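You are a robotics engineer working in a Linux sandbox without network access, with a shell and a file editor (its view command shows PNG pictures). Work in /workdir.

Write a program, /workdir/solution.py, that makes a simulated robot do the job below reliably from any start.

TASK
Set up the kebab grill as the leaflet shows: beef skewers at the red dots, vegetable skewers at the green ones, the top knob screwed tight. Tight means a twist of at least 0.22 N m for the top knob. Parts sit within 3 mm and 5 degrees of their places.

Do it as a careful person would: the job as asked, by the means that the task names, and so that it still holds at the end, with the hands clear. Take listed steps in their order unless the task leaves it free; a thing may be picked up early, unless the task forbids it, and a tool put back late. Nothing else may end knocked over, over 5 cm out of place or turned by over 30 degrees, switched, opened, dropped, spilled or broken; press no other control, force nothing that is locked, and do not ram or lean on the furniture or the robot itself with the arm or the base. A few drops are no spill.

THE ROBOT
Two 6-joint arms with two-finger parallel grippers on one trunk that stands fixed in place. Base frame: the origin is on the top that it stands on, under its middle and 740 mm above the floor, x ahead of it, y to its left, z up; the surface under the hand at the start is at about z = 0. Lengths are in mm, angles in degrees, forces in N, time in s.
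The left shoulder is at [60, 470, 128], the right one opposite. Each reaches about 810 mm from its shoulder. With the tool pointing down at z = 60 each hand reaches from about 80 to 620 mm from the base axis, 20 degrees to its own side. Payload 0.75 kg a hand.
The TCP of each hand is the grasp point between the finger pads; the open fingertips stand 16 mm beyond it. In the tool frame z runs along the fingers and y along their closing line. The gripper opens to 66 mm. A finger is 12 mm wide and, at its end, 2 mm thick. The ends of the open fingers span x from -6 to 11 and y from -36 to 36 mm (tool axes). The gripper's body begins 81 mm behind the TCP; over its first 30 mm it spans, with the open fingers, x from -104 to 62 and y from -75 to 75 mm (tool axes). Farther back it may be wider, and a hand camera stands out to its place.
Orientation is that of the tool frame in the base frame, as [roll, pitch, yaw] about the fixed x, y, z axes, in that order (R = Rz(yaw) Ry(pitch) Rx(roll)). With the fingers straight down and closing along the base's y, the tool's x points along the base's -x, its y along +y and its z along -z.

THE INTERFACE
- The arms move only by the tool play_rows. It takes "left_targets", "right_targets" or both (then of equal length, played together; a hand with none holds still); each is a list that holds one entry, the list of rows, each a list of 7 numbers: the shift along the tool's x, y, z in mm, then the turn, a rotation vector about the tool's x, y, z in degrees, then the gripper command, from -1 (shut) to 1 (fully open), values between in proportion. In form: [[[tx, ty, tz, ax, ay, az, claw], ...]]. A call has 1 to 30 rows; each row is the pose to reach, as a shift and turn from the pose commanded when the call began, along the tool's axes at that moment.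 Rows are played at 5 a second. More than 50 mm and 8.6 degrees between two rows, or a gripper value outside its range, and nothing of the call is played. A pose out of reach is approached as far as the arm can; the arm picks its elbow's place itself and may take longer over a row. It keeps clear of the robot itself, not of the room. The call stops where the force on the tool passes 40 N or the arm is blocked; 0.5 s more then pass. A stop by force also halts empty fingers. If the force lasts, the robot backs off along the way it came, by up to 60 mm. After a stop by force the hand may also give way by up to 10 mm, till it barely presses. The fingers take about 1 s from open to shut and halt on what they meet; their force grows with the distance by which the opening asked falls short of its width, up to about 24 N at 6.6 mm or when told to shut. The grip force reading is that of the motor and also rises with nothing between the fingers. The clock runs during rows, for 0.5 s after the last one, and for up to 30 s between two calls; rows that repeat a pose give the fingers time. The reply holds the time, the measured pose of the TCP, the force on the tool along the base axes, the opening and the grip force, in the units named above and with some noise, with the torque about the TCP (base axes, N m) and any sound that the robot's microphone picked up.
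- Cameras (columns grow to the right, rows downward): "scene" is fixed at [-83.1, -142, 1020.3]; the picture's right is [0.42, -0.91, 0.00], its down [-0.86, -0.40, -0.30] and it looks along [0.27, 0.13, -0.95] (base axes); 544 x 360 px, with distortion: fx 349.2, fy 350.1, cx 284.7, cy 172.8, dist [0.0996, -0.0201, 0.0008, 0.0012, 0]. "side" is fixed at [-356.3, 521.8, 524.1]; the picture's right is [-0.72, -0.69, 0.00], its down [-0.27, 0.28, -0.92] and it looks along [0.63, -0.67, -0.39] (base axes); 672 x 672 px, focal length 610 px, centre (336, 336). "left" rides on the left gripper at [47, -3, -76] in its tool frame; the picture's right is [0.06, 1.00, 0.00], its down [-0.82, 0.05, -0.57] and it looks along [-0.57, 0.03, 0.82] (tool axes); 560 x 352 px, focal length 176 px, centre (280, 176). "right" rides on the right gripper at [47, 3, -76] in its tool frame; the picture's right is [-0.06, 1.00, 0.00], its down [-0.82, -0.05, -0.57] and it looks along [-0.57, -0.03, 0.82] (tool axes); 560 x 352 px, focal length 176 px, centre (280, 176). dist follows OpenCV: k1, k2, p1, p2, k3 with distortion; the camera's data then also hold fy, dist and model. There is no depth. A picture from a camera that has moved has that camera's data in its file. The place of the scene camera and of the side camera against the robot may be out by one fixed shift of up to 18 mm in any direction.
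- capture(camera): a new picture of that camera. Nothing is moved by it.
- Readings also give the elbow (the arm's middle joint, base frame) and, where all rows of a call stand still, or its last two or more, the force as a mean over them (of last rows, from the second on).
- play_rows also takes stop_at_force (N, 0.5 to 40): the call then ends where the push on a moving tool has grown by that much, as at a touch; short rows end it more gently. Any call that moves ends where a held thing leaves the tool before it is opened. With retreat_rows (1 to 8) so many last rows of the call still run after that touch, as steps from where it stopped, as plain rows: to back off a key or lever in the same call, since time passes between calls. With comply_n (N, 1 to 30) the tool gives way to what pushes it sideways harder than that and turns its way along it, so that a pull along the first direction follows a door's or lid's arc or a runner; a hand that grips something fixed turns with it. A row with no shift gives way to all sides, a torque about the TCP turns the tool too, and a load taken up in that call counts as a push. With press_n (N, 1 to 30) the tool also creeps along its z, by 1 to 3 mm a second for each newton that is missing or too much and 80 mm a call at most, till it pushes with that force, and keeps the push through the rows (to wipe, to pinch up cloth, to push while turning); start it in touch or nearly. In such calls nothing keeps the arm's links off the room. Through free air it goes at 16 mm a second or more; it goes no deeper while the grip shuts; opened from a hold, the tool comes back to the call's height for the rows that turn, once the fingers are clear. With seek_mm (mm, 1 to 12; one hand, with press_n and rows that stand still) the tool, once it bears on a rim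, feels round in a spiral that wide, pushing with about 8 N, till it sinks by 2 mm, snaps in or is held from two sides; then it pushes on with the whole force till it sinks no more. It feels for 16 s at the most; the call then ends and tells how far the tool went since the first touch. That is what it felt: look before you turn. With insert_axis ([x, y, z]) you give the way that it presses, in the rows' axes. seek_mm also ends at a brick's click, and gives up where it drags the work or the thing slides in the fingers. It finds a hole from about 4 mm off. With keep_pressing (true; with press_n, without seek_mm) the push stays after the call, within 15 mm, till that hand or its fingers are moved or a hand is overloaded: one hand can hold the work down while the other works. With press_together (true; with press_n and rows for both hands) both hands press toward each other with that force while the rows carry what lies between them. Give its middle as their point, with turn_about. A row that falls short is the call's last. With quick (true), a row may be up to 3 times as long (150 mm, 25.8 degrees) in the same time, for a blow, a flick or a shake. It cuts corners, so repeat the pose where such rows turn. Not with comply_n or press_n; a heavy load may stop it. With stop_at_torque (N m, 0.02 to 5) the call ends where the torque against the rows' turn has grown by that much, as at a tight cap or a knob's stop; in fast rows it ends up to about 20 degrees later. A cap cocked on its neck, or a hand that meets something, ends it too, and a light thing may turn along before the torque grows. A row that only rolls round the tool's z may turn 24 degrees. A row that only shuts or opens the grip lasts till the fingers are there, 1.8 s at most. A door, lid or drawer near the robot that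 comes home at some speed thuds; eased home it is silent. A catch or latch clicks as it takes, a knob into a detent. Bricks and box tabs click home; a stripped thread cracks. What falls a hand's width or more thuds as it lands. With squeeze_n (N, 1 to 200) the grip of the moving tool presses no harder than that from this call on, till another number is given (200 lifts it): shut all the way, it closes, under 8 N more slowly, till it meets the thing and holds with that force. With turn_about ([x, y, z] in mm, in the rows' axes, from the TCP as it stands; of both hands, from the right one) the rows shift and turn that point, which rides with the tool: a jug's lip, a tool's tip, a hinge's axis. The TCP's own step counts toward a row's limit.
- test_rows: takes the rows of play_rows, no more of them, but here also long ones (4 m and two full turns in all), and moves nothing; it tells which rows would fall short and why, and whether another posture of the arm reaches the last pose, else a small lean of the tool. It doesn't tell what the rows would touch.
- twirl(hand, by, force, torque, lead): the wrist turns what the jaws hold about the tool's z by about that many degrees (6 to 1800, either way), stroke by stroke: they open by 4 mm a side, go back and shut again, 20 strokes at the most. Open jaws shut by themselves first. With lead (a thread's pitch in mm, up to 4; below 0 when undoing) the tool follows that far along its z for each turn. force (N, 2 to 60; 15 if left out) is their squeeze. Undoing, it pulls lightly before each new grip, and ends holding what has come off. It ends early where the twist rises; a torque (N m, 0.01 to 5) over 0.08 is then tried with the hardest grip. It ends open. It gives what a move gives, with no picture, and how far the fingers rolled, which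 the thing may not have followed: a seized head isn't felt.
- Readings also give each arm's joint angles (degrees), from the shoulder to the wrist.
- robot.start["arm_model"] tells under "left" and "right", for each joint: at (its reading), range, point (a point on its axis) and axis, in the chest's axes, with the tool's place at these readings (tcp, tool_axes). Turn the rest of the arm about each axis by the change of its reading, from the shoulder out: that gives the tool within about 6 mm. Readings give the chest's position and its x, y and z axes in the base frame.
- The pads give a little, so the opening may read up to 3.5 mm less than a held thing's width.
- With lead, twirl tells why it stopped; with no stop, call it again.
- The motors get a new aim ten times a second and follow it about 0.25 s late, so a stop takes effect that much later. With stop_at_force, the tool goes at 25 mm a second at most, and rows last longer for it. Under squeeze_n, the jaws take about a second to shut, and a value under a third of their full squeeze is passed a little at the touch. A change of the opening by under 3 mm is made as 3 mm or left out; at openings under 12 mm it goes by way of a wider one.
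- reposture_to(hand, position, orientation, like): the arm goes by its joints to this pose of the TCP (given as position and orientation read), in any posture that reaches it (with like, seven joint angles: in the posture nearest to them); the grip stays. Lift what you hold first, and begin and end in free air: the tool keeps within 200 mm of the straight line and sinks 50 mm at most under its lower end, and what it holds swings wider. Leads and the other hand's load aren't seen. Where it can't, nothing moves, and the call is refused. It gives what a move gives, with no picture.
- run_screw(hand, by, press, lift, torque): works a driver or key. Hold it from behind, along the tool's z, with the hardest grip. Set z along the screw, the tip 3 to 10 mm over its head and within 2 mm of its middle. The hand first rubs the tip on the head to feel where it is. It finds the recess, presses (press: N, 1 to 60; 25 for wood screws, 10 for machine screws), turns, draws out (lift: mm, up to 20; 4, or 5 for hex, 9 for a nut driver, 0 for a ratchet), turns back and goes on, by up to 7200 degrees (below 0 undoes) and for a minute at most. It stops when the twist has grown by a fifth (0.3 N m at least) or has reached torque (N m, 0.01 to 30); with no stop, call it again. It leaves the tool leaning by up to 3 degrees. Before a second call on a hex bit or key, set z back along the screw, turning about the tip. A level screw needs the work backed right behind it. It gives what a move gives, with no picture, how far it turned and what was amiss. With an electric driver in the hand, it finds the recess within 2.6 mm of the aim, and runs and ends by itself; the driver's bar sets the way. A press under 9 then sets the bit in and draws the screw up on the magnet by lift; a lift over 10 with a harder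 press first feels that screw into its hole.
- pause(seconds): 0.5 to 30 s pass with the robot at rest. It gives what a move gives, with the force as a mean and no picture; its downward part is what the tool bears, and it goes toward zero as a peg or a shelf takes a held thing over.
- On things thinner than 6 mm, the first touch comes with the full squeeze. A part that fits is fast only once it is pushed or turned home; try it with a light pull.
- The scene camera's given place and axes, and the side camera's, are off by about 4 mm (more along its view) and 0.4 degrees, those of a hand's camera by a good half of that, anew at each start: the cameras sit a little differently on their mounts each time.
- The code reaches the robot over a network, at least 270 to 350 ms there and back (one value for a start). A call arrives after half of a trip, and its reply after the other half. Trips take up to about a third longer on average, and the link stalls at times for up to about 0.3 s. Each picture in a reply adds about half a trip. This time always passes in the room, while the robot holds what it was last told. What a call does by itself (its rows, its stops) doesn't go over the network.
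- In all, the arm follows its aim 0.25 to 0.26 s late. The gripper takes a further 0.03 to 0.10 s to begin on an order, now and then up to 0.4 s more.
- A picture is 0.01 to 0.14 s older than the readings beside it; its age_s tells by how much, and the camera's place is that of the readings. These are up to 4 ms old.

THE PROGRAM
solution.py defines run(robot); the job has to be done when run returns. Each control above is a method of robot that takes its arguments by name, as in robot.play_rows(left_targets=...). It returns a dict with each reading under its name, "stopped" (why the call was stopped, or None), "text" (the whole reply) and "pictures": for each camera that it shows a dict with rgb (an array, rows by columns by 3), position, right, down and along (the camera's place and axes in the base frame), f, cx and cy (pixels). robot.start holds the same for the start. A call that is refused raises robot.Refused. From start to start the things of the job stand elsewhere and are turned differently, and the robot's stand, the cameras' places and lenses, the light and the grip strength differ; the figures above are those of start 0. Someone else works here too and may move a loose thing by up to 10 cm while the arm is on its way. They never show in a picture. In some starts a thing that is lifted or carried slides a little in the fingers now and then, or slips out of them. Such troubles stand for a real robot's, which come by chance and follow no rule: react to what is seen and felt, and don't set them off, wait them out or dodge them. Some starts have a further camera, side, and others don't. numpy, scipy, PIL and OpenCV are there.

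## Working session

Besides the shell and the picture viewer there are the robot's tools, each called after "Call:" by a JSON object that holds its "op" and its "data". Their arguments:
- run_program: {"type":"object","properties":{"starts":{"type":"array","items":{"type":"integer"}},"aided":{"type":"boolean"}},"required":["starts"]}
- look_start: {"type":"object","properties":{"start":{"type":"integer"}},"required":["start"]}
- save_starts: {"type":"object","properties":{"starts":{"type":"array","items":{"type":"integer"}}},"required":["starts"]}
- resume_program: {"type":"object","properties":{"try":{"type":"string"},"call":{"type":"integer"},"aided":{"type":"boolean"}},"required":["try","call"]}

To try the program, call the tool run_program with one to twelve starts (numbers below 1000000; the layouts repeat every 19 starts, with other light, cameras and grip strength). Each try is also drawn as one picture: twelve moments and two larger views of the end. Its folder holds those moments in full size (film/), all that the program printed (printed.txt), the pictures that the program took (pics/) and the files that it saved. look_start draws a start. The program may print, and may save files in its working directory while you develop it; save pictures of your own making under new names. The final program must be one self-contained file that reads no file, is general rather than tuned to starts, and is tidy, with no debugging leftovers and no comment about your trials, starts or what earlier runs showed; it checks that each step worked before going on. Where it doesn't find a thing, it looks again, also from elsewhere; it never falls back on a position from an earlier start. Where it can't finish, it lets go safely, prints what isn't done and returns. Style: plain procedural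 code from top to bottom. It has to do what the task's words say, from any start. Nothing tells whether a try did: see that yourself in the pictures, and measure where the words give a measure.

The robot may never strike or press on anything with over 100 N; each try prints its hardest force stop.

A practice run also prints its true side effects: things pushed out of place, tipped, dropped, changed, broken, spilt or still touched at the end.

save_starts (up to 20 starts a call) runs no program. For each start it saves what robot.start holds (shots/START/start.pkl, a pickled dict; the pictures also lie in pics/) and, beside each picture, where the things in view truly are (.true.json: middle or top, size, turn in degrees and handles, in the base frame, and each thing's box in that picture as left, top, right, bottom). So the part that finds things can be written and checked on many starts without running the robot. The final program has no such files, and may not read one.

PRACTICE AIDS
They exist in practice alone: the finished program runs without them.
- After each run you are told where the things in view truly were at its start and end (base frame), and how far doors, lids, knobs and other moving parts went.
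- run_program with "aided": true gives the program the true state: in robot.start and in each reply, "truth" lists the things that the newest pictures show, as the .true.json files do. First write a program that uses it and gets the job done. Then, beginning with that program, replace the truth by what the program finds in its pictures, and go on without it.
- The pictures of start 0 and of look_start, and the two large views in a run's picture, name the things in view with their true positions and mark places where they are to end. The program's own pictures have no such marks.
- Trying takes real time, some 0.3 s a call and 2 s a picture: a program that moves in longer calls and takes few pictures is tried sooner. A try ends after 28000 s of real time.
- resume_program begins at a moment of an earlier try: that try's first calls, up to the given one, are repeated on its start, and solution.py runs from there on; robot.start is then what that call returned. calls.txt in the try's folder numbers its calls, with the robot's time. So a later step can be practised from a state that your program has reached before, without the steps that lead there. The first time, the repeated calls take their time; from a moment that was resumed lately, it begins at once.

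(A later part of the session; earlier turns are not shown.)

```bash
cd /workdir && cat src/c_see.py src/d_move.py
```

```text
# ---------------------------------------------------------------- pictures and edge fitting

RED, LIGHT, COOL = np.array([1.0, -1, 0]), np.array([0.3, 0.4, 0.3]), np.array([-1.0, 0, 1])


def make_view(picture):
    u, _, vt = np.linalg.svd(np.array([picture["right"], picture["down"], picture["along"]], float).T)
    rgb = np.asarray(picture["rgb"], np.float32)
    return {"rgb": rgb, "T": frame(picture["position"], u @ vt), "dist": picture.get("dist"),
            "f": np.array([picture["f"], picture.get("fy", picture["f"])]),
            "c": np.array([picture["cx"], picture["cy"]]) - 0.5, "open": np.ones(rgb.shape[:2], np.float32)}


def project(view, P, T=None):
    T = view["T"] if T is None else T
    C = (np.asarray(P, float) - T[:3, 3]) @ T[:3, :3]
    n = np.clip(C[..., :2] / np.maximum(C[..., 2:], 1e-3), -30, 30)
    if view["dist"] is not None:
        k1, k2, p1, p2, k3 = view["dist"]
        x, y = n[..., 0], n[..., 1]
        r = np.minimum(x * x + y * y, 1.9)
        g = 1 + r * (k1 + r * (k2 + r * k3))
        n = np.stack([x * g + 2 * p1 * x * y + p2 * (r + 2 * x * x), y * g + p1 * (r + 2 * y * y) + 2 * p2 * x * y], -1)
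    return n * view["f"] + view["c"]


def sample(image, uv):
    flat = uv.reshape(-1, 2).astype(np.float32)
    padded = np.concatenate([flat, np.zeros((1024 - len(flat) % 1024, 2), np.float32)]).reshape(-1, 1024, 2)
    values = cv2.remap(image, padded, None, cv2.INTER_LINEAR, borderMode=cv2.BORDER_CONSTANT)
    return values.reshape((-1,) + image.shape[2:])[:len(flat)].reshape(uv.shape[:-1] + image.shape[2:])


def cover(view, P, grow=2, T=None):
    """Marks what lies behind the convex hull of the points as unseen."""
    hull = cv2.convexHull(np.round(project(view, P, T)).astype(np.int32))
    cv2.fillConvexPoly(view["open"], hull, 0)
    cv2.polylines(view["open"], [hull], True, 0, 2 * grow + 1)


def cover_fingers(view, mount, opening):
    for s in (-1, 1):
        rings = [[[x, s * (opening / 2 + y), z] for x in (-w, w) for y in (0, t)]
                 for z, w, t in ((16, 6, 2), (-46, 30, 26), (-66, 22, 26))]
        cover(view, rings[0] + rings[1], 4, mount)
        cover(view, rings[1] + rings[2], 8, mount)


def unblocked(eye, P, rows):
    """Whether the sight lines to the points miss the upright cylinders."""
    rows = np.asarray(rows, float).reshape(-1, 5)
    d, o = (P - eye)[:, None], eye[:2] - rows[:, :2]
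    a, b = (d[..., :2] ** 2).sum(-1) + 1e-9, (d[..., :2] * o).sum(-1)
    square = b * b - a * ((o * o).sum(-1) - rows[:, 2] ** 2)
    root, dz = np.sqrt(np.maximum(square, 0)), np.where(np.abs(d[..., 2]) < 1e-6, 1e-6, d[..., 2])
    t0, t1 = (rows[:, 3] - eye[2]) / dz, (rows[:, 4] - eye[2]) / dz
    enter = np.maximum(np.maximum((-b - root) / a, np.minimum(t0, t1)), 0)
    leave = np.minimum(np.minimum((-b + root) / a, np.maximum(t0, t1)), 1)
    return ~((square > 0) & ((leave - enter) * norm(d, axis=-1) > 1.5)).any(1)


def ring(r, z, n, colour=None, at=(0, 0), side=0, eye=None):
    """Edge points of a level circle as rows of place, tangent, outward direction and the colour that falls outward."""
    a = (np.arange(n) + 0.5) * 2 * np.pi / n
    rows = np.hstack([polar(r, a, z) + [at[0], at[1], 0], polar(1, a + np.pi / 2), polar(1, a),
                      np.tile(np.zeros(3) if colour is None else colour, (n, 1))])
    return rows[side * ((eye - rows[:, :3]) * rows[:, 6:9]).sum(1) > 0] if side else rows


def flanks(r, z0, z1, n, eye, colour=None, at=(0, 0)):
    """Edge points on the two outlines of an upright cylinder, as seen from the eye."""
    d = eye[:2] - at
    n = n if norm(d) > 1.1 * r else 0
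    a = np.repeat(bearing(d) + np.array([-1, 1]) * np.arccos(min(r / norm(d), 1)), n)
    return np.hstack([polar(r, a, np.tile(np.linspace(z0, z1, n), 2)) + [at[0], at[1], 0], np.tile(UP, (2 * n, 1)), polar(1, a),
                      np.tile(np.zeros(3) if colour is None else colour, (2 * n, 1))])


def edge_profiles(view, T, edges, reach):
    """Picture places, outward normals and edge strength along these normals; T is the camera in the edges' frame."""
    uv, ahead, outside = project(view, edges[:, :3] + 0.2 * np.stack([0 * edges[:, :3], edges[:, 3:6], edges[:, 6:9]]), T)
    along = unit(ahead - uv)
    normal = along[:, ::-1] * [1, -1]
    normal *= np.where(((outside - uv) * normal).sum(1) < 0, -1, 1)[:, None]
    steps = np.arange(-reach - 1, reach + 1.1, 0.5)
    line = uv[:, None] + steps[:, None] * normal[:, None]
    profile = sum(sample(view["rgb"], line + k * along[:, None]) for k in (-0.8, 0, 0.8)) / 3
    fall = profile[:, :-2] - profile[:, 2:]
    strength = np.where(edges[:, 9:].any(1)[:, None], (fall * edges[:, None, 9:]).sum(-1), norm(fall, axis=-1) / 1.7)
    return uv, normal, strength * (ndimage.minimum_filter1d(sample(view["open"], line), 5)[:, 1:-1] > 0.99)


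def find_edges(view, T, edges, reach, least=3.0):
    """The edges that were found, where they are in the picture, their normals and weights."""
    uv, normal, strength = edge_profiles(view, T, edges, reach)
    steps = np.arange(-reach - 0.5, reach + 0.6, 0.5)
    mid, low, high = strength[:, 1:-1], strength[:, :-2], strength[:, 2:]
    peaks = np.where((mid >= low) & (mid > high) & (low != 0) & (high != 0), mid, 0)
    k = np.argmax(peaks * np.exp(-0.5 * (steps[1:-1] / (0.7 * reach)) ** 2), 1)
    i = np.arange(len(k))
    offset = steps[1:-1][k] + 0.25 * (low - high)[i, k] / np.minimum((low + high - 2 * mid)[i, k], -1e-6)
    good = peaks[i, k] > least
    return edges[good], (uv + offset[:, None] * normal)[good], normal[good], np.minimum(peaks[i, k] / (4 * least), 1)[good]


def fit(shots, x0, spread, reaches=(3, 2, 1.5, 1.5), noise=0.35):
    """Fits x so that model edges meet those of the pictures.

    A shot is a view, a function of x that gives the camera in the model's frame, and a function of that camera
    that gives the edges. Returns x, its information matrix, the share of the edges in view that agree, and how many are in view."""
    x, spread = np.array(x0, float), np.array(spread, float)
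    for reach in reaches:
        found, total = [], 0
        for view, camera, model in shots:
            edges = model(camera(x))
            edges = edges[sample(view["open"], project(view, edges[:, :3], camera(x))) > 0.99]
            total += len(edges)
            if len(edges):
                found.append((view, camera) + find_edges(view, camera(x), edges, reach))
        if sum(len(f[2]) for f in found) < 6:
            return x, np.zeros((len(x), len(x))), 0.0, total
        weight = np.concatenate([f[5] for f in found])

        def miss(x):
            return np.concatenate([((project(v, e[:, :3], camera(x)) - uv) * n).sum(1) for v, camera, e, uv, n, _ in found])

        r = miss(x)
        J = np.stack([(miss(x + step) - r) * 100 for step in np.diag(spread / 100)], 1)
        u = np.zeros(len(x))
        for _ in range(6):
            w = weight / (1 + ((r + J @ u) / (0.3 * reach)) ** 2) ** 2 / noise ** 2
            H = (J.T * w) @ J
            u = -np.linalg.solve(H + np.eye(len(x)), J.T @ (w * r) + (x - x0) / spread)
        x = x + u * spread
    return x, H / np.outer(spread, spread), (np.abs(miss(x)) < 0.7).sum() / total, total


def best_shift(view, T, edges, reach):
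    """The shift of the picture, in pixels, at which it shows most of the edges, and how well it shows them."""
    edges = edges[sample(view["open"], project(view, edges[:, :3], T)) > 0.99]
    if len(edges) < 6:
        return np.zeros(2), 0.0
    uv, normal, _ = edge_profiles(view, T, edges, 0)
    smooth = cv2.GaussianBlur(view["rgb"], (0, 0), 1.2)
    slope = np.stack([cv2.Sobel(smooth, -1, 1, 0), cv2.Sobel(smooth, -1, 0, 1)], -1) / -8
    slope = np.pad(slope * view["open"][..., None, None], ((reach, reach), (reach, reach), (0, 0), (0, 0)))
    score = np.zeros((2 * reach + 1, 2 * reach + 1))
    for (u, v), n, colour in zip(np.round(uv).astype(int), normal, edges[:, 9:]):
        fall = slope[v:v + 2 * reach + 1, u:u + 2 * reach + 1] @ n
        s = np.maximum(fall @ colour, 0) if colour.any() else norm(fall, axis=-1) / 1.7
        score += s / (s + 6)
    return np.array(np.unravel_index(np.argmax(score), score.shape))[::-1] - reach, score.max() / len(edges)


def swing(view, T, point, shift):
    """The small turn of the camera that moves the point by that shift in the picture."""
    uv = project(view, point, T)
    a, b = (unit(np.r_[(p - view["c"]) / view["f"], 1]) for p in (uv, uv + shift))
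    return np.cross(b, a)
# ---------------------------------------------------------------- moving

bot = {}
FULL = 66.0
PARK = {"left": rad([10, -45, 105, 0, 95, 0]), "right": rad([-10, -45, 105, 0, 95, 0])}
GIVE = rad([0, 0.18, 0.19, 0.85, 0.55, 0])
STICK = rad([0.25, 0.22, 0.42, 0.15, 0.08, 0.25])


def trouble(why):
    raise RuntimeError(why)


def note_reply(reply):
    bot["reply"] = reply
    for h, arm in arms.items():
        arm["q"] = ik(h, read_pose(reply, h)) + arm["offset"]
        arm["T"] = fk(h, arm["q"])
        arm["opening"] = reply[h + "_opening"]


def call(name, **arguments):
    try:
        reply = getattr(bot["robot"], name)(**arguments)
    except bot["robot"].Refused as why:
        trouble("a call was refused: %s" % why)
    note_reply(reply)
    return reply


def weight_torques(h, q):
    elbow, wrist, _, _, _, R = chain(h, q)
    masses = ((0.8, 0.35 * SHOULDER[h] + 0.65 * elbow, 2), (0.32, 0.67 * elbow + 0.33 * wrist, 3),
              (0.41, 0.15 * elbow + 0.85 * wrist, 4), (0.67, wrist + 98 * R[:, 2] - 8 * R[:, 0], 6))
    return sum(-0.00981 * m * jacobian(h, q, p)[2] * (np.arange(6) < n) for m, p, n in masses)


def motor_aim(h, q):
    """What the motors must be told for the joints to get to q, against sag and friction."""
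    arm = arms[h]
    arm["way"] = np.clip(arm["way"] + (q - arm["goal"]) / rad(0.12), -1, 1)
    arm["goal"] = q
    load = weight_torques(h, q)
    return q - arm["offset"] - GIVE * load + arm["way"] * (STICK + [0, rad(0.065) * abs(load[1]), 0, 0, 0, 0]) + arm["trim"]


def play(h, qs, opening=None, **options):
    """Plays joint angles as rows; the grip goes to the opening, or stays. True if a stop that was asked for ended it."""
    arm = arms[h]
    arm["grip"] = arm["grip"] if opening is None else float(np.clip(2 * opening / FULL - 1, -1, 1))
    poses = fk(h, np.array([motor_aim(h, q) for q in qs]))
    steps = inv(arm["told"]) @ poses
    rows = np.c_[steps[:, :3, 3], deg(rotvec(steps[:, :3, :3])), np.full(len(steps), arm["grip"])]
    reply = call("play_rows", **{h + "_targets": [rows.tolist()]}, **options)
    arm["told"] = poses[-1]
    if reply["stopped"]:
        forget_aim(h)
        if not options or "left the tool" in reply["stopped"]:
            trouble("a move was " + reply["stopped"])
    return bool(reply["stopped"])


def forget_aim(h):
    """After a stop the motors' aim is known only roughly."""
    arm = arms[h]
    arm.update(goal=arm["q"], way=np.zeros(6), trim=np.zeros(6), sure=False)
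    arm["told"] = fk(h, motor_aim(h, arm["q"]))


def renew_aim(h):
    """Gives the motors a known aim where the arm stands, which must be in free air."""
    forget_aim(h)
    T = arms[h]["told"]
    call("reposture_to", hand=h, position=T[:3, 3].tolist(),
         orientation=Rotation.from_matrix(T[:3, :3]).as_euler("xyz", degrees=True).tolist())
    arms[h]["sure"] = True


def follow(h, path, pace=1.0, **options):
    """Moves along rows of joint angles, with soft starts and stops."""
    T = fk(h, path)
    cost = np.maximum.reduce([norm(np.diff(T[:, :3, 3], axis=0), axis=1) / 33, np.abs(np.diff(path, axis=0)).max(1) / rad(8),
                              norm(rotvec(np.swapaxes(T[:-1, :3, :3], 1, 2) @ T[1:, :3, :3]), axis=1) / rad(6.2)])
    s = np.r_[0, np.cumsum(cost / pace + 1e-9)]
    calls = int(np.ceil(s[-1] / 25))
    for i in range(calls):
        length = s[-1] / calls
        n = int(np.ceil(length)) + (2 if length > 1.5 else 0)
        w = np.minimum(np.minimum(np.arange(n), np.arange(n)[::-1]) + 1, 3)
        t = (i + np.cumsum(w) / w.sum()) * length
        if play(h, np.stack([np.interp(t, s, path[:, j]) for j in range(6)], 1), **options):
            return True
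    return False


def line(h, A, B, step=4.0):
    """Joint angles along the straight way between two tool poses."""
    spin = rotvec(B[:3, :3] @ A[:3, :3].T)
    t = np.linspace(0, 1, int(max(norm(B[:3, 3] - A[:3, 3]), 150 * norm(spin)) / step) + 2)[:, None]
    return ik(h, frame(A[:3, 3] + t * (B[:3, 3] - A[:3, 3]), Rotation.from_rotvec(t * spin).as_matrix() @ A[:3, :3]))


def glide(h, T, pace=0.4):
    follow(h, line(h, fk(h, arms[h]["goal"]), T), pace)


def raised(T, dz):
    return frame([0, 0, dz]) @ T


def miss_at(h, point):
    """How far a point of the tool is from where it was sent."""
    return apply(fk(h, arms[h]["goal"]), point) - apply(arms[h]["T"], point)


def trim_wrist(h, point, gain=0.7):
    """Has the next rows cancel the level miss of a point of the tool, mostly by the wrist, whose joints stick least."""
    arm = arms[h]
    ease = np.array([0.12, 0.05, 0.05, 1, 1, 0.3])
    J = jacobian(h, arm["q"], apply(arm["T"], point))
    J = np.vstack([J[:2], 0.1 * J[2:3], 25 * J[3:]]) * ease
    arm["trim"] = arm["trim"] + gain * ease * np.linalg.solve(J.T @ J + 400 * np.eye(6), J[:2].T @ miss_at(h, point)[:2])


def settle(h, point=(0, 0, 0), within=1.0, tries=5):
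    """Repeats the aim with corrections till a point of the tool is where it was sent."""
    arm = arms[h]
    for _ in range(tries):
        miss, lag = miss_at(h, point), arm["goal"] - arm["q"]
        if norm(miss) > 12 or norm(miss[:2]) < within and abs(miss[2]) < 1.5 * within + 0.5:
            break
        if norm(miss[:2]) > 3 or abs(miss[2]) > 1.5 * within + 0.5:
            far = np.abs(lag) > rad(0.15)
            arm["way"] = np.where(far, np.sign(lag), arm["way"])
            arm["trim"] = np.clip(arm["trim"] + 0.8 * lag * far, -0.015, 0.015)
        else:
            trim_wrist(h, point)
        play(h, [arm["goal"]])


def travel(h, q, margin=20.0, level=False):
    """Moves to the joint angles on a clear path; False if there is none."""
    arm = arms[h]
    if not arm["sure"] or norm(miss_at(h, (0, 0, 0))) > 10:
        renew_aim(h)
    path = level_path(h, fk(h, q), margin) if level else free_path(h, q, margin)
    if path is None:
        return False
    arm["trim"] = np.zeros(6)
    follow(h, path, 0.7 if len(arm["load"]) else 1.0)
    return True


def set_grip(h, opening, rows=1):
    play(h, [arms[h]["goal"]] * rows, opening)


def park(h):
    if np.abs(arms[h]["goal"] - PARK[h]).max() > 0.02 and not (travel(h, PARK[h], 25) or travel(h, PARK[h], 10)):
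        trouble("the %s arm has no clear way back" % h)


def look(camera):
    """A new picture with the poses of both hands; in that of a hand its fingers are marked as unseen."""
    reply = bot["robot"].capture(camera=camera)
    view = make_view(reply["pictures"][camera])
    if "left_position" in reply:
        note_reply(reply)
    view["tools"] = {h: arms[h]["T"] for h in HANDS}
    if camera in HANDS:
        arm = arms[camera]
        view.update(hand=camera, read=ik(camera, view["T"] @ inv(arm["given mount"])))
        place_view(view)
        cover_fingers(view, arm["mount"], arm["opening"])
    return view


def place_view(view):
    arm = arms[view["hand"]]
    view["tool"] = fk(view["hand"], view["read"] + arm["offset"])
    view["T"] = view["tool"] @ arm["mount"]


def viewpoints(h, target, eyes, dip=14.0):
    """Joint angles that put the hand's camera at the eyes, rolled at random, with the target that far above the picture's middle."""
    ahead = unit(target - eyes)
    R = turn(2, bearing(ahead)) @ turn(1, np.arccos(ahead[:, 2])) @ turn(2, dice.uniform(-np.pi, np.pi, len(eyes))) @ turn(0, rad(-dip))
    return ik(h, frame(eyes, R) @ inv(arms[h]["mount"]))


def peer(h, P, walls, distances, rises, liking=lambda way: 1.0):
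    """Takes the hand to where its camera sees the points past the walls, and gives its picture; None if it finds no such place."""
    arm, middle, n = arms[h], P.mean(0), 4000
    far, rise = dice.uniform(*distances, n), rad(dice.uniform(*rises, n))
    ways = polar(np.cos(rise), dice.uniform(-np.pi, np.pi, n), np.sin(rise))
    qs = viewpoints(h, middle, middle + far[:, None] * ways, dice.uniform(-25, 20, n))
    keep = np.flatnonzero(joint_room(h, qs) > 3)[:900]
    qs, far, ways, blank = qs[keep], far[keep], ways[keep], arm["blank"]
    cameras, walls = fk(h, qs) @ arm["mount"], np.vstack([walls, arm_posts(OTHER[h])])
    seen = sample(blank["open"], project(blank, apply(inv(cameras), P), np.eye(4))) > 0.99
    seen = np.array([(row & unblocked(T[:3, 3], P, walls)).mean() for row, T in zip(seen, cameras)])
    worth = seen ** 4 * liking(ways) / far / (1 + 0.05 * np.abs(qs - arm["q"]).sum(1))
    if arm["opening"] < FULL - 4:
        set_grip(h, FULL)
    best = np.argsort(-worth)[:250]
    for k in best[(seen[best] > 0.6) & (clearance(h, qs[best]) > 22)][:3]:
        if travel(h, qs[k]):
            log("peer", h, seen[k], far[k], ways[k], float(np.mean(liking(ways[k:k + 1]))))
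            return look(h)
    return None


def wake(robot):
    bot["robot"] = robot
    cv2.setNumThreads(1)
    for h, arm in arms.items():
        blank = make_view(robot.start["pictures"][h])
        mount = inv(read_pose(robot.start, h)) @ blank["T"]
        cover_fingers(blank, mount, FULL - 6)
        blank["open"] = cv2.erode(blank["open"], np.ones((15, 15)), borderValue=0)
        del blank["rgb"]
        arm.update({"blank": blank, "given mount": mount, "mount": mount, "offset": np.zeros(6), "load": np.zeros((0, 4)), "grip": 1.0})
    note_reply(robot.start)
    for h in HANDS:
        forget_aim(h)
```

```bash
cd /workdir && cat src/e_cal.py src/f_parts.py
```

```text
# ---------------------------------------------------------------- the base, and setting the arms right against it

PLATE, RIM, DOTS, PEGS, POST_TOP, STUD_TOP = 45.0, 101.0, 93.9, 60.0, 220.0, 254.0
grill = {"T": np.eye(4), "on": {"post": [[0, 0, 12, 0, POST_TOP]]}}


def base_edges(T, dots=True):
    eye = T[:3, 3]
    edges = [ring(RIM + 0.2, PLATE, 90, LIGHT, side=1, eye=eye), ring(RIM - 0.3, PLATE, 90, 0.7 * COOL + 0.6 * LIGHT, side=-1, eye=eye)]
    if len(grill["on"]) == 1:
        edges += [flanks(12, 60, 205, 12, eye), ring(12, PLATE, 16, side=1, eye=eye)]
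    if dots:
        edges += [ring(5.4, PLATE, 14, RED * (1.5 if k % 2 else -1.5), polar(DOTS, k * np.pi / 3)) for k in range(6)]
    edges = np.vstack(edges)
    return edges[unblocked(eye, edges[:, :3], np.vstack(list(grill["on"].values())) - [0, 0, 0.2, 0, 0])]


def dot_angle(view, T):
    """How far the green dots are turned from the base's x axis."""
    a = rad(np.arange(360))
    uv = project(view, polar(np.array([[DOTS - 2], [DOTS], [DOTS + 2]]), a, PLATE), T)
    seen = sample(view["open"], uv) > 0.99
    red = sample(view["rgb"], uv) @ RED
    red = np.clip((red - np.median(red[seen] if seen.any() else 0)) * seen, -25, 25).sum(0).reshape(3, 120).sum(0)
    return wrap(rad(np.argmax(ndimage.uniform_filter1d(np.roll(red, 60) - red, 6, mode="wrap"))), rad(120))


def sight_base(view, rough):
    """The camera's pose against the base and how sure it is, from one picture; None if the base isn't seen."""
    start, middle, best = inv(grill["T"]) @ view["T"], np.array([0, 0, PLATE]), (0.55, None)
    spread = [15, 15, 15, 0.08, 0.08, 0.08]
    for roll in rad([0, -4, 4, -8, 8] if rough else [0]):
        T = start
        if rough:
            T = T @ nudge(np.r_[0, 0, 0, roll * unit(apply(inv(T), middle))])
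            T = T @ nudge(np.r_[0, 0, 0, swing(view, T, middle, best_shift(view, T, base_edges(T, False), 36)[0])])
            T = T @ nudge(fit([(view, lambda x: T @ nudge(x), lambda C: base_edges(C, False))], np.zeros(6), spread, (8, 6, 4, 3, 2))[0])
            T = frame(R=turn(2, -dot_angle(view, T))) @ T
        x, H, share, _ = fit([(view, lambda x: T @ nudge(x), base_edges)], np.zeros(6), spread)
        if share > best[0]:
            doubt = 2 * np.linalg.inv(H + np.diag(np.power(spread, -2.0))) + np.diag([0.09] * 3 + [2e-6] * 3)
            best = (share, (T @ nudge(x), np.linalg.inv(np.linalg.cholesky(doubt))))
        if share > 0.75:
            break
    return best[1]


def correct_arm(h, offset, mount):
    arms[h].update(goal=arms[h]["goal"] + offset - arms[h]["offset"], offset=offset, mount=mount)
    note_reply(bot["reply"])


def solve_arms(views, guess):
    """Joint offsets, camera mounts and the base's place that fit all sights of the base; returns the misfit of each."""
    spread = np.r_[25, 25, 3, 2.0, np.tile(np.r_[rad([1.5, 0.5, 0.6, 3, 3, 3]), 2, 2, 2, rad([0.25] * 3)], 2)]

    def unpack(u):
        x = u * spread
        return guess @ nudge(np.r_[x[:3], 0, 0, x[3]]), {
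            h: (p[:6], arms[h]["given mount"] @ nudge(p[6:])) for h, p in zip(HANDS, x[4:].reshape(2, 12))}

    def misfit(u):
        B, own = unpack(u)
        E = np.array([inv(B @ v["sight"][0]) @ fk(v["hand"], v["read"] + own[v["hand"]][0]) @ own[v["hand"]][1] for v in views])
        return np.einsum("kij,kj->ki", np.array([v["sight"][1] for v in views]), np.c_[E[:, :3, 3], rotvec(E[:, :3, :3])])

    u = least_squares(lambda u: np.r_[misfit(u).ravel(), u], np.zeros(28), max_nfev=8).x
    u = least_squares(lambda u: np.r_[misfit(u).ravel(), u], u, loss="soft_l1", f_scale=2, max_nfev=12).x
    grill["T"], own = unpack(u)
    for h in HANDS:
        correct_arm(h, *own[h])
    for view in views:
        place_view(view)
    return np.sqrt((misfit(u) ** 2).mean(1))


def mark_base(room=0.0):
    rows = np.array([[0, 0, 103, 0, PLATE], [0, 0, 4, 0, STUD_TOP]] + [[*polar(PEGS, k * np.pi / 3)[:2], 4, 0, PLATE + 13] for k in range(6)], float)
    for name, group in [("base", rows), *grill["on"].items()]:
        group = np.array(group, float)
        posts[name] = np.c_[apply(grill["T"], group[:, :3] * [1, 1, 0])[:, :2], group[:, 2] + room, group[:, 3:] + grill["T"][2, 3]]


def calibrate(count=7):
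    """Looks at the base from many sides with both hands, to learn where the hands truly are; None if the base doesn't stay put."""
    views, guess = [], grill["T"]
    for h in HANDS:
        taken, misses = [], 0
        while len(taken) < count and misses < 4:
            sure = len(taken) >= 3
            middle = apply(grill["T"], [0, 0, PLATE + 25])
            qs = viewpoints(h, middle, middle + polar(dice.uniform(50, 230, 400), dice.uniform(-np.pi, np.pi, 400), dice.uniform(130 if sure else 230, 330, 400)))
            qs = qs[clearance(h, qs) > (28 if sure else 36)]
            novelty = norm((qs[:, None] - np.array(taken or [arms[h]["q"]])) * [2, 1.5, 1.5, 1, 1.5, 0.5], axis=-1).min(1)
            misses += 1
            if not len(qs) or not travel(h, qs[np.argmax(novelty) if taken else np.argmin(novelty)], 24 if sure else 30):
                continue
            view = look(h)
            view["sight"] = sight_base(view, True)
            if view["sight"] is None:
                continue
            off = norm((view["T"] @ inv(view["sight"][0]))[:3, 3] - grill["T"][:3, 3])
            log("sight", h, off)
            if off > (90, 70, 45, 30)[min(len(taken), 3)]:
                break
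            misses -= 1
            taken.append(arms[h]["q"])
            views.append(view)
            solve_arms(views, guess)
            mark_base(0 if len(views) > 2 else 15)
        park(h)
        at = spot_base(add_shades(look("scene")))
        if len(taken) < 5 or at is None or norm((at - guess[:3, 3])[:2]) > 8:
            return None
    for view in views:
        view["sight"] = sight_base(view, False) or view["sight"]
    misfit = solve_arms(views, guess)
    log("misfit", misfit)
    mark_base()
    return views if np.median(misfit) < 3 else None


# ---------------------------------------------------------------- the parts and how they look

SKEWERS = ("beef skewer", "vegetable skewer")
SHAPES = {"collar": [[28, 0, 10], [20, 0, 20]], "guard": [[23, 0, 164]], "cup": [[26, 0, 13], [10, 0, 42]],
          "star": [[73, 0, 4], [13, 0, 16]], "knob": [[17, 0, 22]], **{k: [[2, 0, 30], [19, 30, 150], [5, 150, 190]] for k in SKEWERS}}
IN_RACK = 12.0
parts = []


def outline(edges, eye):
    """The edges that lie on the outline of a convex body."""
    normal = unit(np.cross(edges[:, 3:6], edges[:, :3] - eye))
    normal *= np.where((normal * edges[:, 6:9]).sum(1) < 0, -1, 1)[:, None]
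    return edges[((normal @ edges[:, :3].T).max(1) - (normal * edges[:, :3]).sum(1)) < 0.15]


def part_edges(kind, T):
    """The edges of a part that a camera at T in its frame can see."""
    eye, solid = T[:3, 3], [[0, 0, 0.1, 0, 0.1]]
    if kind == "collar":
        edges = [ring(27.9, 10.7, 48), ring(18.1, 21, 32), ring(12.3, 21, 28), ring(28, -0.5, 48, side=1, eye=eye),
                 flanks(28, 2, 8, 3, eye), flanks(20.2, 12, 17, 4, eye)]
        solid = [[0, 0, 19, 0, 19], [0, 0, 27, 1, 10]]
    elif kind == "guard":
        edges = [ring(22.4, 164, 44), ring(20.8, 164, 44), flanks(22.4, 152, 162, 4, eye), flanks(22.5, 4, 145, 18, eye)]
        edges += [ring(22.5, z, 36, side=1, eye=eye) for z in (0, 13.5, 56.5, 104, 150.5)] + [ring(22.2, z, 36, side=-1, eye=eye) for z in (60, 108.2)]
    elif kind == "cup":
        edges = [ring(26.2, 13.5, 44), ring(24.6, 13.5, 52), ring(9.2, 42, 28), ring(4.8, 42, 20), ring(20.4, 2.6, 44, side=-1, eye=eye),
                 flanks(10, 15, 38, 5, eye)]
        solid = [[0, 0, 9, 0, 41]]
    elif kind == "star":
        edges = [ring(12.7, 16, 24), ring(4.6, 16, 12)]
        for a in np.arange(6) * np.pi / 3:
            edges += [ring(12.2, 3.4, 12, at=polar(PEGS, a)[:2]), ring(9.2, 3.4, 12, at=polar(PEGS, a)[:2])]
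            edges += [[np.r_[polar(r, a, 3.6) + polar(3.7, a + s), polar(1, a), polar(1, a + s), 0, 0, 0]]
                      for r in (20, 28, 36, 44) for s in (-np.pi / 2, np.pi / 2)]
        solid = [[0, 0, 12, 0, 15]]
    elif kind == "knob":
        edges = [outline(np.vstack([ring(r, z, 70, -LIGHT) for r, z in ((12.9, 21.4), (16.7, 15.8), (16.7, 6.1))] + [flanks(16.7, 8, 14, 3, eye, -LIGHT)]), eye)]
    else:
        colour = RED if kind == SKEWERS[0] else -RED
        edges = [outline(np.vstack([ring(r, z, 24, colour) for r, z in ((2, 190), (4.7, 183.5), (4.7, 156.5), (3.4, 154.5))]
                                   + [flanks(4.7, 159, 181, 8, eye, colour)]), eye)]
    edges = np.vstack(edges)
    return edges[unblocked(eye, edges[:, :3], solid)]


def edge_scores(view, edges, poses):
    """How well the picture shows the edges, for each of their poses against the camera."""
    if "slope" not in view:
        smooth = cv2.GaussianBlur(view["rgb"], (0, 0), 1.0)
        view["slope"] = [cv2.Sobel(smooth, -1, *d) / -8 for d in ((1, 0), (0, 1))]
    edges, scores = np.float32(edges), []
    coloured = edges[:, 9:].any(1)
    for T in np.array_split(np.float32(poses), 1 + len(poses) * len(edges) // 30000):
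        (x, y, z), tangent, outward = (np.moveaxis(T[:, :3, :3] @ edges[:, k:k + 3].T + (k == 0) * T[:, :3, 3:], 1, 0) for k in (0, 3, 6))
        x, y = x / np.maximum(z, 1), y / np.maximum(z, 1)
        ax, ay = tangent[0] - x * tangent[2], tangent[1] - y * tangent[2]
        scale = np.copysign(1 / (np.hypot(ax, ay) + 1e-6), (outward[0] - x * outward[2]) * ay - (outward[1] - y * outward[2]) * ax)
        ax, ay = (ax * scale)[..., None], (ay * scale)[..., None]
        uv = np.stack([x, y], -1) * np.float32(view["f"]) + np.float32(view["c"])
        gx, gy = (sample(g, uv) for g in view["slope"])
        fall, stray = gx * ay - gy * ax, gx * ax + gy * ay
        size, noise, tint = (np.einsum("...i,...i", a, b) for a, b in ((fall, fall), (stray, stray), (fall, edges[:, 9:])))
        s = np.where(coloured, tint, np.sqrt(size) / 1.7) - np.sqrt(noise) / 1.7
        seen = sample(view["open"], uv) > 0.99
        scores.append((seen * s / (np.abs(s) + 2)).sum(1) / np.maximum(seen.sum(1), 0.6 * len(edges) + 1))
    return np.concatenate(scores)


def walls_round(T):
    """The upright cylinders that may hide a part at this pose."""
    rows = np.vstack([group for group in posts.values()]).astype(float)
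    return rows[(norm(rows[:, :2] - T[:2, 3], axis=1) > 25) & (rows[:, 4] > T[2, 3] + 3)]


def best_fit(views, model, poses, score, cost, pivot, spread, tries):
    """Refines the best-scoring poses of a part about a pivot; returns the winner and the share of its edges that agree."""
    probes = apply(poses @ pivot, 25 * np.vstack([np.eye(3), -np.eye(3)]))
    apart = norm(probes[0].mean(0) - views[0]["T"][:3, 3]) / 55
    score, best = score - cost, (0.0, poses[np.argmin(cost)], 0.0)
    for _ in range(tries):
        k = np.argmax(score)
        P = poses[k] @ pivot
        shots = [(v, lambda u, v=v: inv(P @ nudge(u) @ inv(pivot)) @ v["T"], model) for v in views]
        u, _, share, count = fit(shots, np.zeros(6), spread)
        if share * count >= 12 and share - 2 * cost[k] > best[0]:
            best = share - 2 * cost[k], P @ nudge(u) @ inv(pivot), share
        score[norm(probes - probes[k], axis=-1).max(1) < apart] = -9
    return best[1:]


def locate(views, kind, T, reach, rise=1.0):
    """Looks for a part within reach of its supposed place; returns its pose and the share of its edges that agree."""
    walls = walls_round(T)

    def model(C):
        edges = part_edges(kind, C)
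        return edges[unblocked(apply(T, C[:3, 3]), apply(T, edges[:, :3]), walls)]

    step = min(norm(v["T"][:3, 3] - apply(T, [0, 0, SHAPES[kind][-1][2]])) for v in views) / 100
    shifts = np.arange(-(reach // step), reach // step + 1) * step
    yaws = rad(np.arange(-30, 30, 3) if reach > 8 else np.arange(-6, 7, 2)) if kind == "star" else [0.0]
    x, y, yaw = (a.ravel() for a in np.meshgrid(shifts, shifts, yaws))
    poses = frame(np.c_[x, y, 0 * x] + T[:3, 3], T[:3, :3] @ turn(2, yaw))
    score = np.mean([edge_scores(v, model(inv(T) @ v["T"]), inv(v["T"]) @ poses) for v in views], 0)
    return best_fit(views, model, poses, score, 0.001 * np.hypot(x, y), frame([0, 0, SHAPES[kind][-1][2]], T[:3, :3].T),
                    [3, 3, rise, 1e-4, 1e-4, 0.05 if kind == "star" else 1e-4], 4)


def part_balls(kind):
    """Balls (x, y, z, radius) that fill a part."""
    rows = []
    for r, foot, top in SHAPES[kind]:
        size = min(r, max((top - foot) / 2, 4))
        heights = np.linspace(foot + size, top - size, min(int((top - foot) / size), 7)) if top - foot > 2.5 * size else [(foot + top) / 2]
        n = min(int(np.ceil(2 * np.pi * (r - size) / size)), 18)
        rows += [[*p, size] for z in heights for p in polar(r - size, np.linspace(0, 2 * np.pi, max(n, 1), endpoint=False), z)]
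    return np.array(rows)


def upright(T):
    return T[2, 2] > 0.97


def mark_part(part):
    T = part["T"]
    if upright(T):
        posts[part["name"]] = np.array([[*T[:2, 3], r, T[2, 3] + foot, T[2, 3] + top] for r, foot, top in SHAPES[part["kind"]]])
    else:
        balls = part_balls(part["kind"])
        posts[part["name"]] = np.array([[x, y, r, z - r, z + r] for (x, y, z), r in zip(apply(T, balls[:, :3]), balls[:, 3])])


def add_part(kind, T):
    parts.append({"kind": kind, "name": "%s %d" % (kind, 1 + sum(p["kind"] == kind for p in parts)), "T": T, "placed": False})
    mark_part(parts[-1])
```

```bash
cd /workdir && cat src/g_survey.py
```

```text
# ---------------------------------------------------------------- survey of the table from above

CELL = 2.5
GRID = np.stack(np.meshgrid(np.arange(-100, 760, CELL), np.arange(-560, 560, CELL), [0.0], indexing="ij"), -1)[:, :, 0]
PATCH = np.stack(np.meshgrid(*[np.arange(-50, 51) * CELL] * 2, indexing="ij"), -1)
RACK = np.array([[i * 62.0, j * 62.0, 0] for i in (-1, 0, 1) for j in (-0.5, 0.5)])


def add_shades(view):
    """Adds maps of how grey, light, red and green each pixel is against the wood of the table."""
    logs = np.log(view["rgb"] + 6)
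    warm, plum, light = logs @ [1, 0, -1], logs @ [1, -2, 1], logs.mean(-1)
    table = GRID[(GRID[..., 0] > 0) & (GRID[..., 0] < 560) & (np.abs(GRID[..., 1]) < 400)][::7]
    uv = project(view, table)
    wood = sample(np.dstack([warm, plum, light]).astype(np.float32), uv[sample(view["open"], uv) > 0.99])
    wood = np.median(wood[wood[:, 0] >= np.percentile(wood[:, 0], 45)], 0)
    view["shades"] = np.dstack([np.clip((wood[0] - warm - 0.04) / 0.28, 0, 1), np.clip(light - wood[2], -1, 1),
                                np.clip((plum - wood[1] - 0.15) / 0.4, 0, 1), np.clip((wood[1] - plum - 0.15) / 0.3, 0, 1)]).astype(np.float32)
    return view


def from_above(view, z):
    return sample(view["shades"], project(view, GRID + [0, 0, z]))


def band(r0, r1, at=(0, 0)):
    r = norm(PATCH - at, axis=-1)
    return np.clip(np.minimum(r - r0 if r0 else CELL, r1 - r) / CELL + 0.5, 0, 1)


def mean_in(image, mask):
    return cv2.filter2D(image, -1, (mask / mask.sum()).astype(np.float32), borderType=cv2.BORDER_REPLICATE)


def peaks(score, least, apart, count):
    """Places and heights of the best peaks of a score map."""
    score, found = score.copy(), []
    while len(found) < count and score.max() > least:
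        at = GRID.reshape(-1, 3)[np.argmax(score)]
        found.append((at, float(score.max())))
        score[norm(GRID - at, axis=-1) < apart] = -9
    return found


def spot_base(view):
    top = from_above(view, PLATE)
    both = top[..., 0] + top[..., 1]
    found = peaks(np.minimum(mean_in(top[..., 0], band(60, 97)), mean_in(both, band(85, 99)) - mean_in(both, band(104, 116))), 0.45, 200, 1)
    return found[0][0] if found else None


def star_mask(yaw, grow):
    mask = band(0, 12 + grow)
    for a in yaw + np.arange(6) * np.pi / 3:
        along, across = PATCH @ [np.cos(a), np.sin(a)], PATCH @ [-np.sin(a), np.cos(a)]
        spoke = np.clip((2.5 + grow - np.abs(across)) / CELL + 0.5, 0, 1) * (along > 0) * (along < PEGS - 9)
        mask = np.maximum.reduce([mask, spoke, band(max(8 - grow, 0), 11 + grow, polar(PEGS, a)[:2])])
    return mask


def ring_score(view, r, z):
    """How well the picture's edges run round a level circle about each place."""
    top = cv2.GaussianBlur(sample(view["rgb"], project(view, GRID + [0, 0, z])), (0, 0), 0.6)
    slope = ((cv2.Sobel(top, -1, 0, 1) + 1j * cv2.Sobel(top, -1, 1, 0)) ** 2).mean(-1) / 64
    slope /= np.abs(slope) + 9
    kernel = band(r - 2.5, r + 2.5)
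    kernel = kernel * np.exp(2j * bearing(PATCH)) / kernel.sum()
    return sum(cv2.filter2D(np.float32(f(slope)), -1, np.float32(f(kernel))) for f in (np.real, np.imag))


def part_scores(view):
    """For each kind of part, how well it would explain the picture at each place, and how much this picture counts there."""
    grey, light = np.moveaxis(from_above(view, 12)[..., :2], -1, 0)
    body, hole, round_it = mean_in(grey, band(15, 25)), mean_in(grey, band(0, 8)), mean_in(grey, band(31, 40))
    scores = {"cup": np.minimum(body, hole + 0.1) - round_it,
              "collar": body - round_it - 0.8 * hole + 0.4 * mean_in(light, band(15, 25)),
              "knob": np.minimum(mean_in(grey, band(0, 14)) - mean_in(grey, band(21, 29)), -1.3 * mean_in(light, band(0, 6))),
              "guard": ring_score(view, 22, 164)}
    grey = from_above(view, 4)[..., 0]
    scores["star"] = np.max([mean_in(grey, star_mask(a, 0)) - 1.5 * mean_in(grey, band(0, 82) * (1 - star_mask(a, 5)))
                             for a in rad(np.arange(0, 60, 5))], 0)
    eye = view["T"][:3, 3]
    steep = np.float32((eye[2] / norm(GRID - eye, axis=-1)) ** 4)
    return {kind: (score, steep * sample(view["open"], project(view, GRID + [0, 0, SHAPES[kind][0][2]]))) for kind, score in scores.items()}


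def skewer_scores(view):
    """How well a beef or a vegetable skewer, standing at each place, would explain the picture."""
    return np.mean([from_above(view, z)[..., 2:] for z in np.arange(50, 195, 12)], 0)


def spot_rack(view):
    food = skewer_scores(view).max(-1)
    food = mean_in(food, band(0, 6)) - 0.7 * mean_in(food, band(22, 34))
    yaws = rad(np.arange(0, 180, 3))
    racks = np.array([mean_in(food, sum(band(0, 3, p[:2]) for p in RACK @ turn(2, a).T)) for a in yaws])
    found = peaks(racks.max(0), 0.12, 200, 1)
    return frame(found[0][0], turn(2, yaws[np.argmax(racks.max((1, 2)))])) if found else None


def spot_leaflet(view):
    """The middle of the leaflet's foot, with x into the leaflet, and the foot's length; None if it isn't seen."""
    top = from_above(view, 5)
    paper = (cv2.GaussianBlur(top[..., 0], (0, 0), 1) > 0.4) & (GRID[..., 0] > 380) & (GRID[..., 0] < 680)
    paper |= (top[..., 2:].max(-1) > 0.2) | (top[..., 1] < -0.5)
    paper = ndimage.binary_opening(ndimage.binary_fill_holes(paper & (GRID[..., 0] > 380)), np.ones((27, 45)))
    labels, n = ndimage.label(paper & (np.abs(GRID[..., 1]) < 480))
    if not n:
        return None
    paper = labels == 1 + np.argmax(np.bincount(labels.ravel())[1:])
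    columns = np.flatnonzero(paper.any(0))
    foot = GRID[paper.argmax(0)[columns], columns]
    foot = foot[foot[:, 0] < np.percentile(foot[:, 0], 20) + 25]
    slope, x = np.polyfit(foot[:, 1], foot[:, 0], 1)
    y = (foot[0, 1] + foot[-1, 1]) / 2
    return frame([x + slope * y, y, 0], turn(2, -np.arctan(slope))), foot[-1, 1] - foot[0, 1]


def best_views(views, kind, T, count=2):
    """The hand pictures that show a place best."""
    top = SHAPES[kind][-1][2]
    P = apply(T, np.r_[polar(SHAPES[kind][-1][0], np.arange(6.0), top), [[0, 0, top / 2]]])
    walls = walls_round(T)
    rated = [((sample(v["open"], project(v, P)) * unblocked(v["T"][:3, 3], P, walls)).mean() ** 4 * v["T"][2, 3]
              / norm(v["T"][:3, 3] - P[-1]) ** 2, i) for i, v in enumerate(views) if "hand" in v]
    return [views[i] for worth, i in sorted(rated, reverse=True)[:count] if worth > 4e-4]


def add_heat(heat, view):
    """Adds a picture's evidence for standing parts to the sums."""
    for kind, (score, weight) in part_scores(add_shades(view)).items():
        heat[kind] = heat.get(kind, 0) + np.float32([score * weight, weight])
    del view["shades"]


def look_down(at, top=0.0, size=40.0):
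    """A picture of a place from above, by the hand that gets there; None if neither does."""
    P = at + np.r_[polar(size, np.arange(6.0), top), [[0, 0, 0]]]
    for h in sorted(HANDS, key=lambda h: norm(SHOULDER[h] - at)):
        park(OTHER[h])
        view = peer(h, P, walls_round(frame(at)), (170, 340), (50, 88))
        if view:
            return view
    return None


def find_standing(views, heat, kind, count):
    """Poses of up to so many parts of a kind, away from the places that are taken; doubtful ones get a closer look."""
    score = heat[kind][0] / (heat[kind][1] + 0.2)
    score[(GRID[..., 0] < -25) | (np.abs(GRID[..., 1]) > 520)] = 0
    for x, y, r in taken_places():
        score[np.hypot(GRID[..., 0] - x, GRID[..., 1] - y) < r] = 0
    found, doubtful = [], []
    for at, height in peaks(score, 0.15, 40, count + 6):
        T = frame(at + UP * grill["T"][2, 3])
        shown = best_views(views, kind, T) if height > {"collar": 0.2, "guard": 0.25}.get(kind, 0.35) else []
        seen, share = locate(shown, kind, T, 12) if shown else (T, 0)
        (found if share > 0.6 else doubtful).append((share + height, seen if share > 0.6 else T))
    for _, T in doubtful[:4]:
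        view = look_down(T[:3, 3], SHAPES[kind][-1][2]) if len(found) < count else None
        if view:
            views.append(view)
            T, share = locate([view], kind, T, 14)
            log("doubt", kind, share, T[:3, 3])
            found += [(share, T)] * int(share > 0.6)
    return [T for _, T in sorted(found, key=lambda f: -f[0])[:count]]


def taken_places():
    rows = [[*grill["T"][:2, 3], 112], [0, 0, 70]] + [[*p[:2], 40] for p in posts["rack"]] + [[*SHOULDER[h][:2], 115] for h in HANDS]
    return rows + [[*p["T"][:2, 3], SHAPES[p["kind"]][0][0] + 12] for p in parts if not p["placed"]]


def mark_rack(T):
    places = apply(T, RACK)
    posts["rack"] = np.array([[*p[:2], r, 0, top] for r, top in ((11, 38), (36, 9)) for p in places])
    return places


def stand_clear():
    """Marks what is fixed in the room and takes both hands out of the picture."""
    posts["mast"] = np.array([[0, 0, 55, 0, 110], [-20, 0, 45, 0, 250], [-60, 0, 45, 200, 400], [-110, 0, 50, 350, 600]], float)
    slabs["wall"] = frame([800, 0, 0]), np.array([150, 2000, 2000])
    slabs["other kit"] = frame([450, 750, 0]), np.array([250, 300, 220])
    slabs["leaflet"] = frame([440, -170, 0], turn(1, rad(28))) @ frame([100, 0, 160]), np.array([100, 280, 170])
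    slabs["unknown"] = frame([380, 0, 0]), np.array([320, 320, 205])
    for h in HANDS:
        renew_aim(h)
        T = arms[h]["T"]
        a = bearing(T[:3, 3] - SHOULDER[h])
        glide(h, frame(T[:3, 3] + polar(-45, a, 60), turn(2, a) @ turn(1, rad(-12)) @ turn(2, -a) @ T[:3, :3]), 1.0)
    slabs["tall"] = frame([275, 40, 0]), np.array([70, 90, 260])
    for h in HANDS:
        park(h)


def survey():
    """Finds the base, the leaflet and the rack, calibrates the arms and finds all parts."""
    for attempt in range(4):
        scene = add_shades(look("scene"))
        at, rack = spot_base(scene), spot_rack(scene)
        if at is None or rack is None:
            continue
        grill["T"] = frame(at)
        slabs.pop("tall", None)
        mark_base(25)
        slabs["unknown"] = frame([380, 0, 0]), np.array([280, 300, 165])
        posts["rack"] = np.array([[*p[:2], 35, 0, 205] for p in apply(rack, RACK)])
        views = calibrate()
        if views:
            break
        for h in HANDS:
            correct_arm(h, np.zeros(6), arms[h]["given mount"])
    else:
        trouble("the grill's base or the skewers aren't found")
    scene = look("scene")
    bot["scene"] = scene["T"] = frame(np.r_[grill["T"][:2, 3] - at[:2], 0]) @ scene["T"]
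    rack, leaflet = spot_rack(add_shades(scene)), spot_leaflet(scene)
    if leaflet is not None:
        slabs["leaflet"] = leaflet[0] @ frame([-10, 0, 0], turn(1, rad(28))) @ frame([100, 0, 160]), np.array([100, leaflet[1] / 2 + 15, 170])
    places = mark_rack(rack)
    food = np.array([skewer_scores(scene)[norm(GRID - p, axis=-1) < 7].mean(0) for p in places])
    for k, p in enumerate(places[np.argsort(food[:, 1] - food[:, 0])]):
        add_part(SKEWERS[k // 3], frame(p + UP * (grill["T"][2, 3] + IN_RACK)))
    heat = {}
    for view in [scene] + views:
        add_heat(heat, view)
    for kind, count in (("star", 1), ("guard", 1), ("collar", 1), ("cup", 6), ("knob", 1)):
        for T in find_standing(views, heat, kind, count):
            add_part(kind, T)
    del slabs["unknown"]
```

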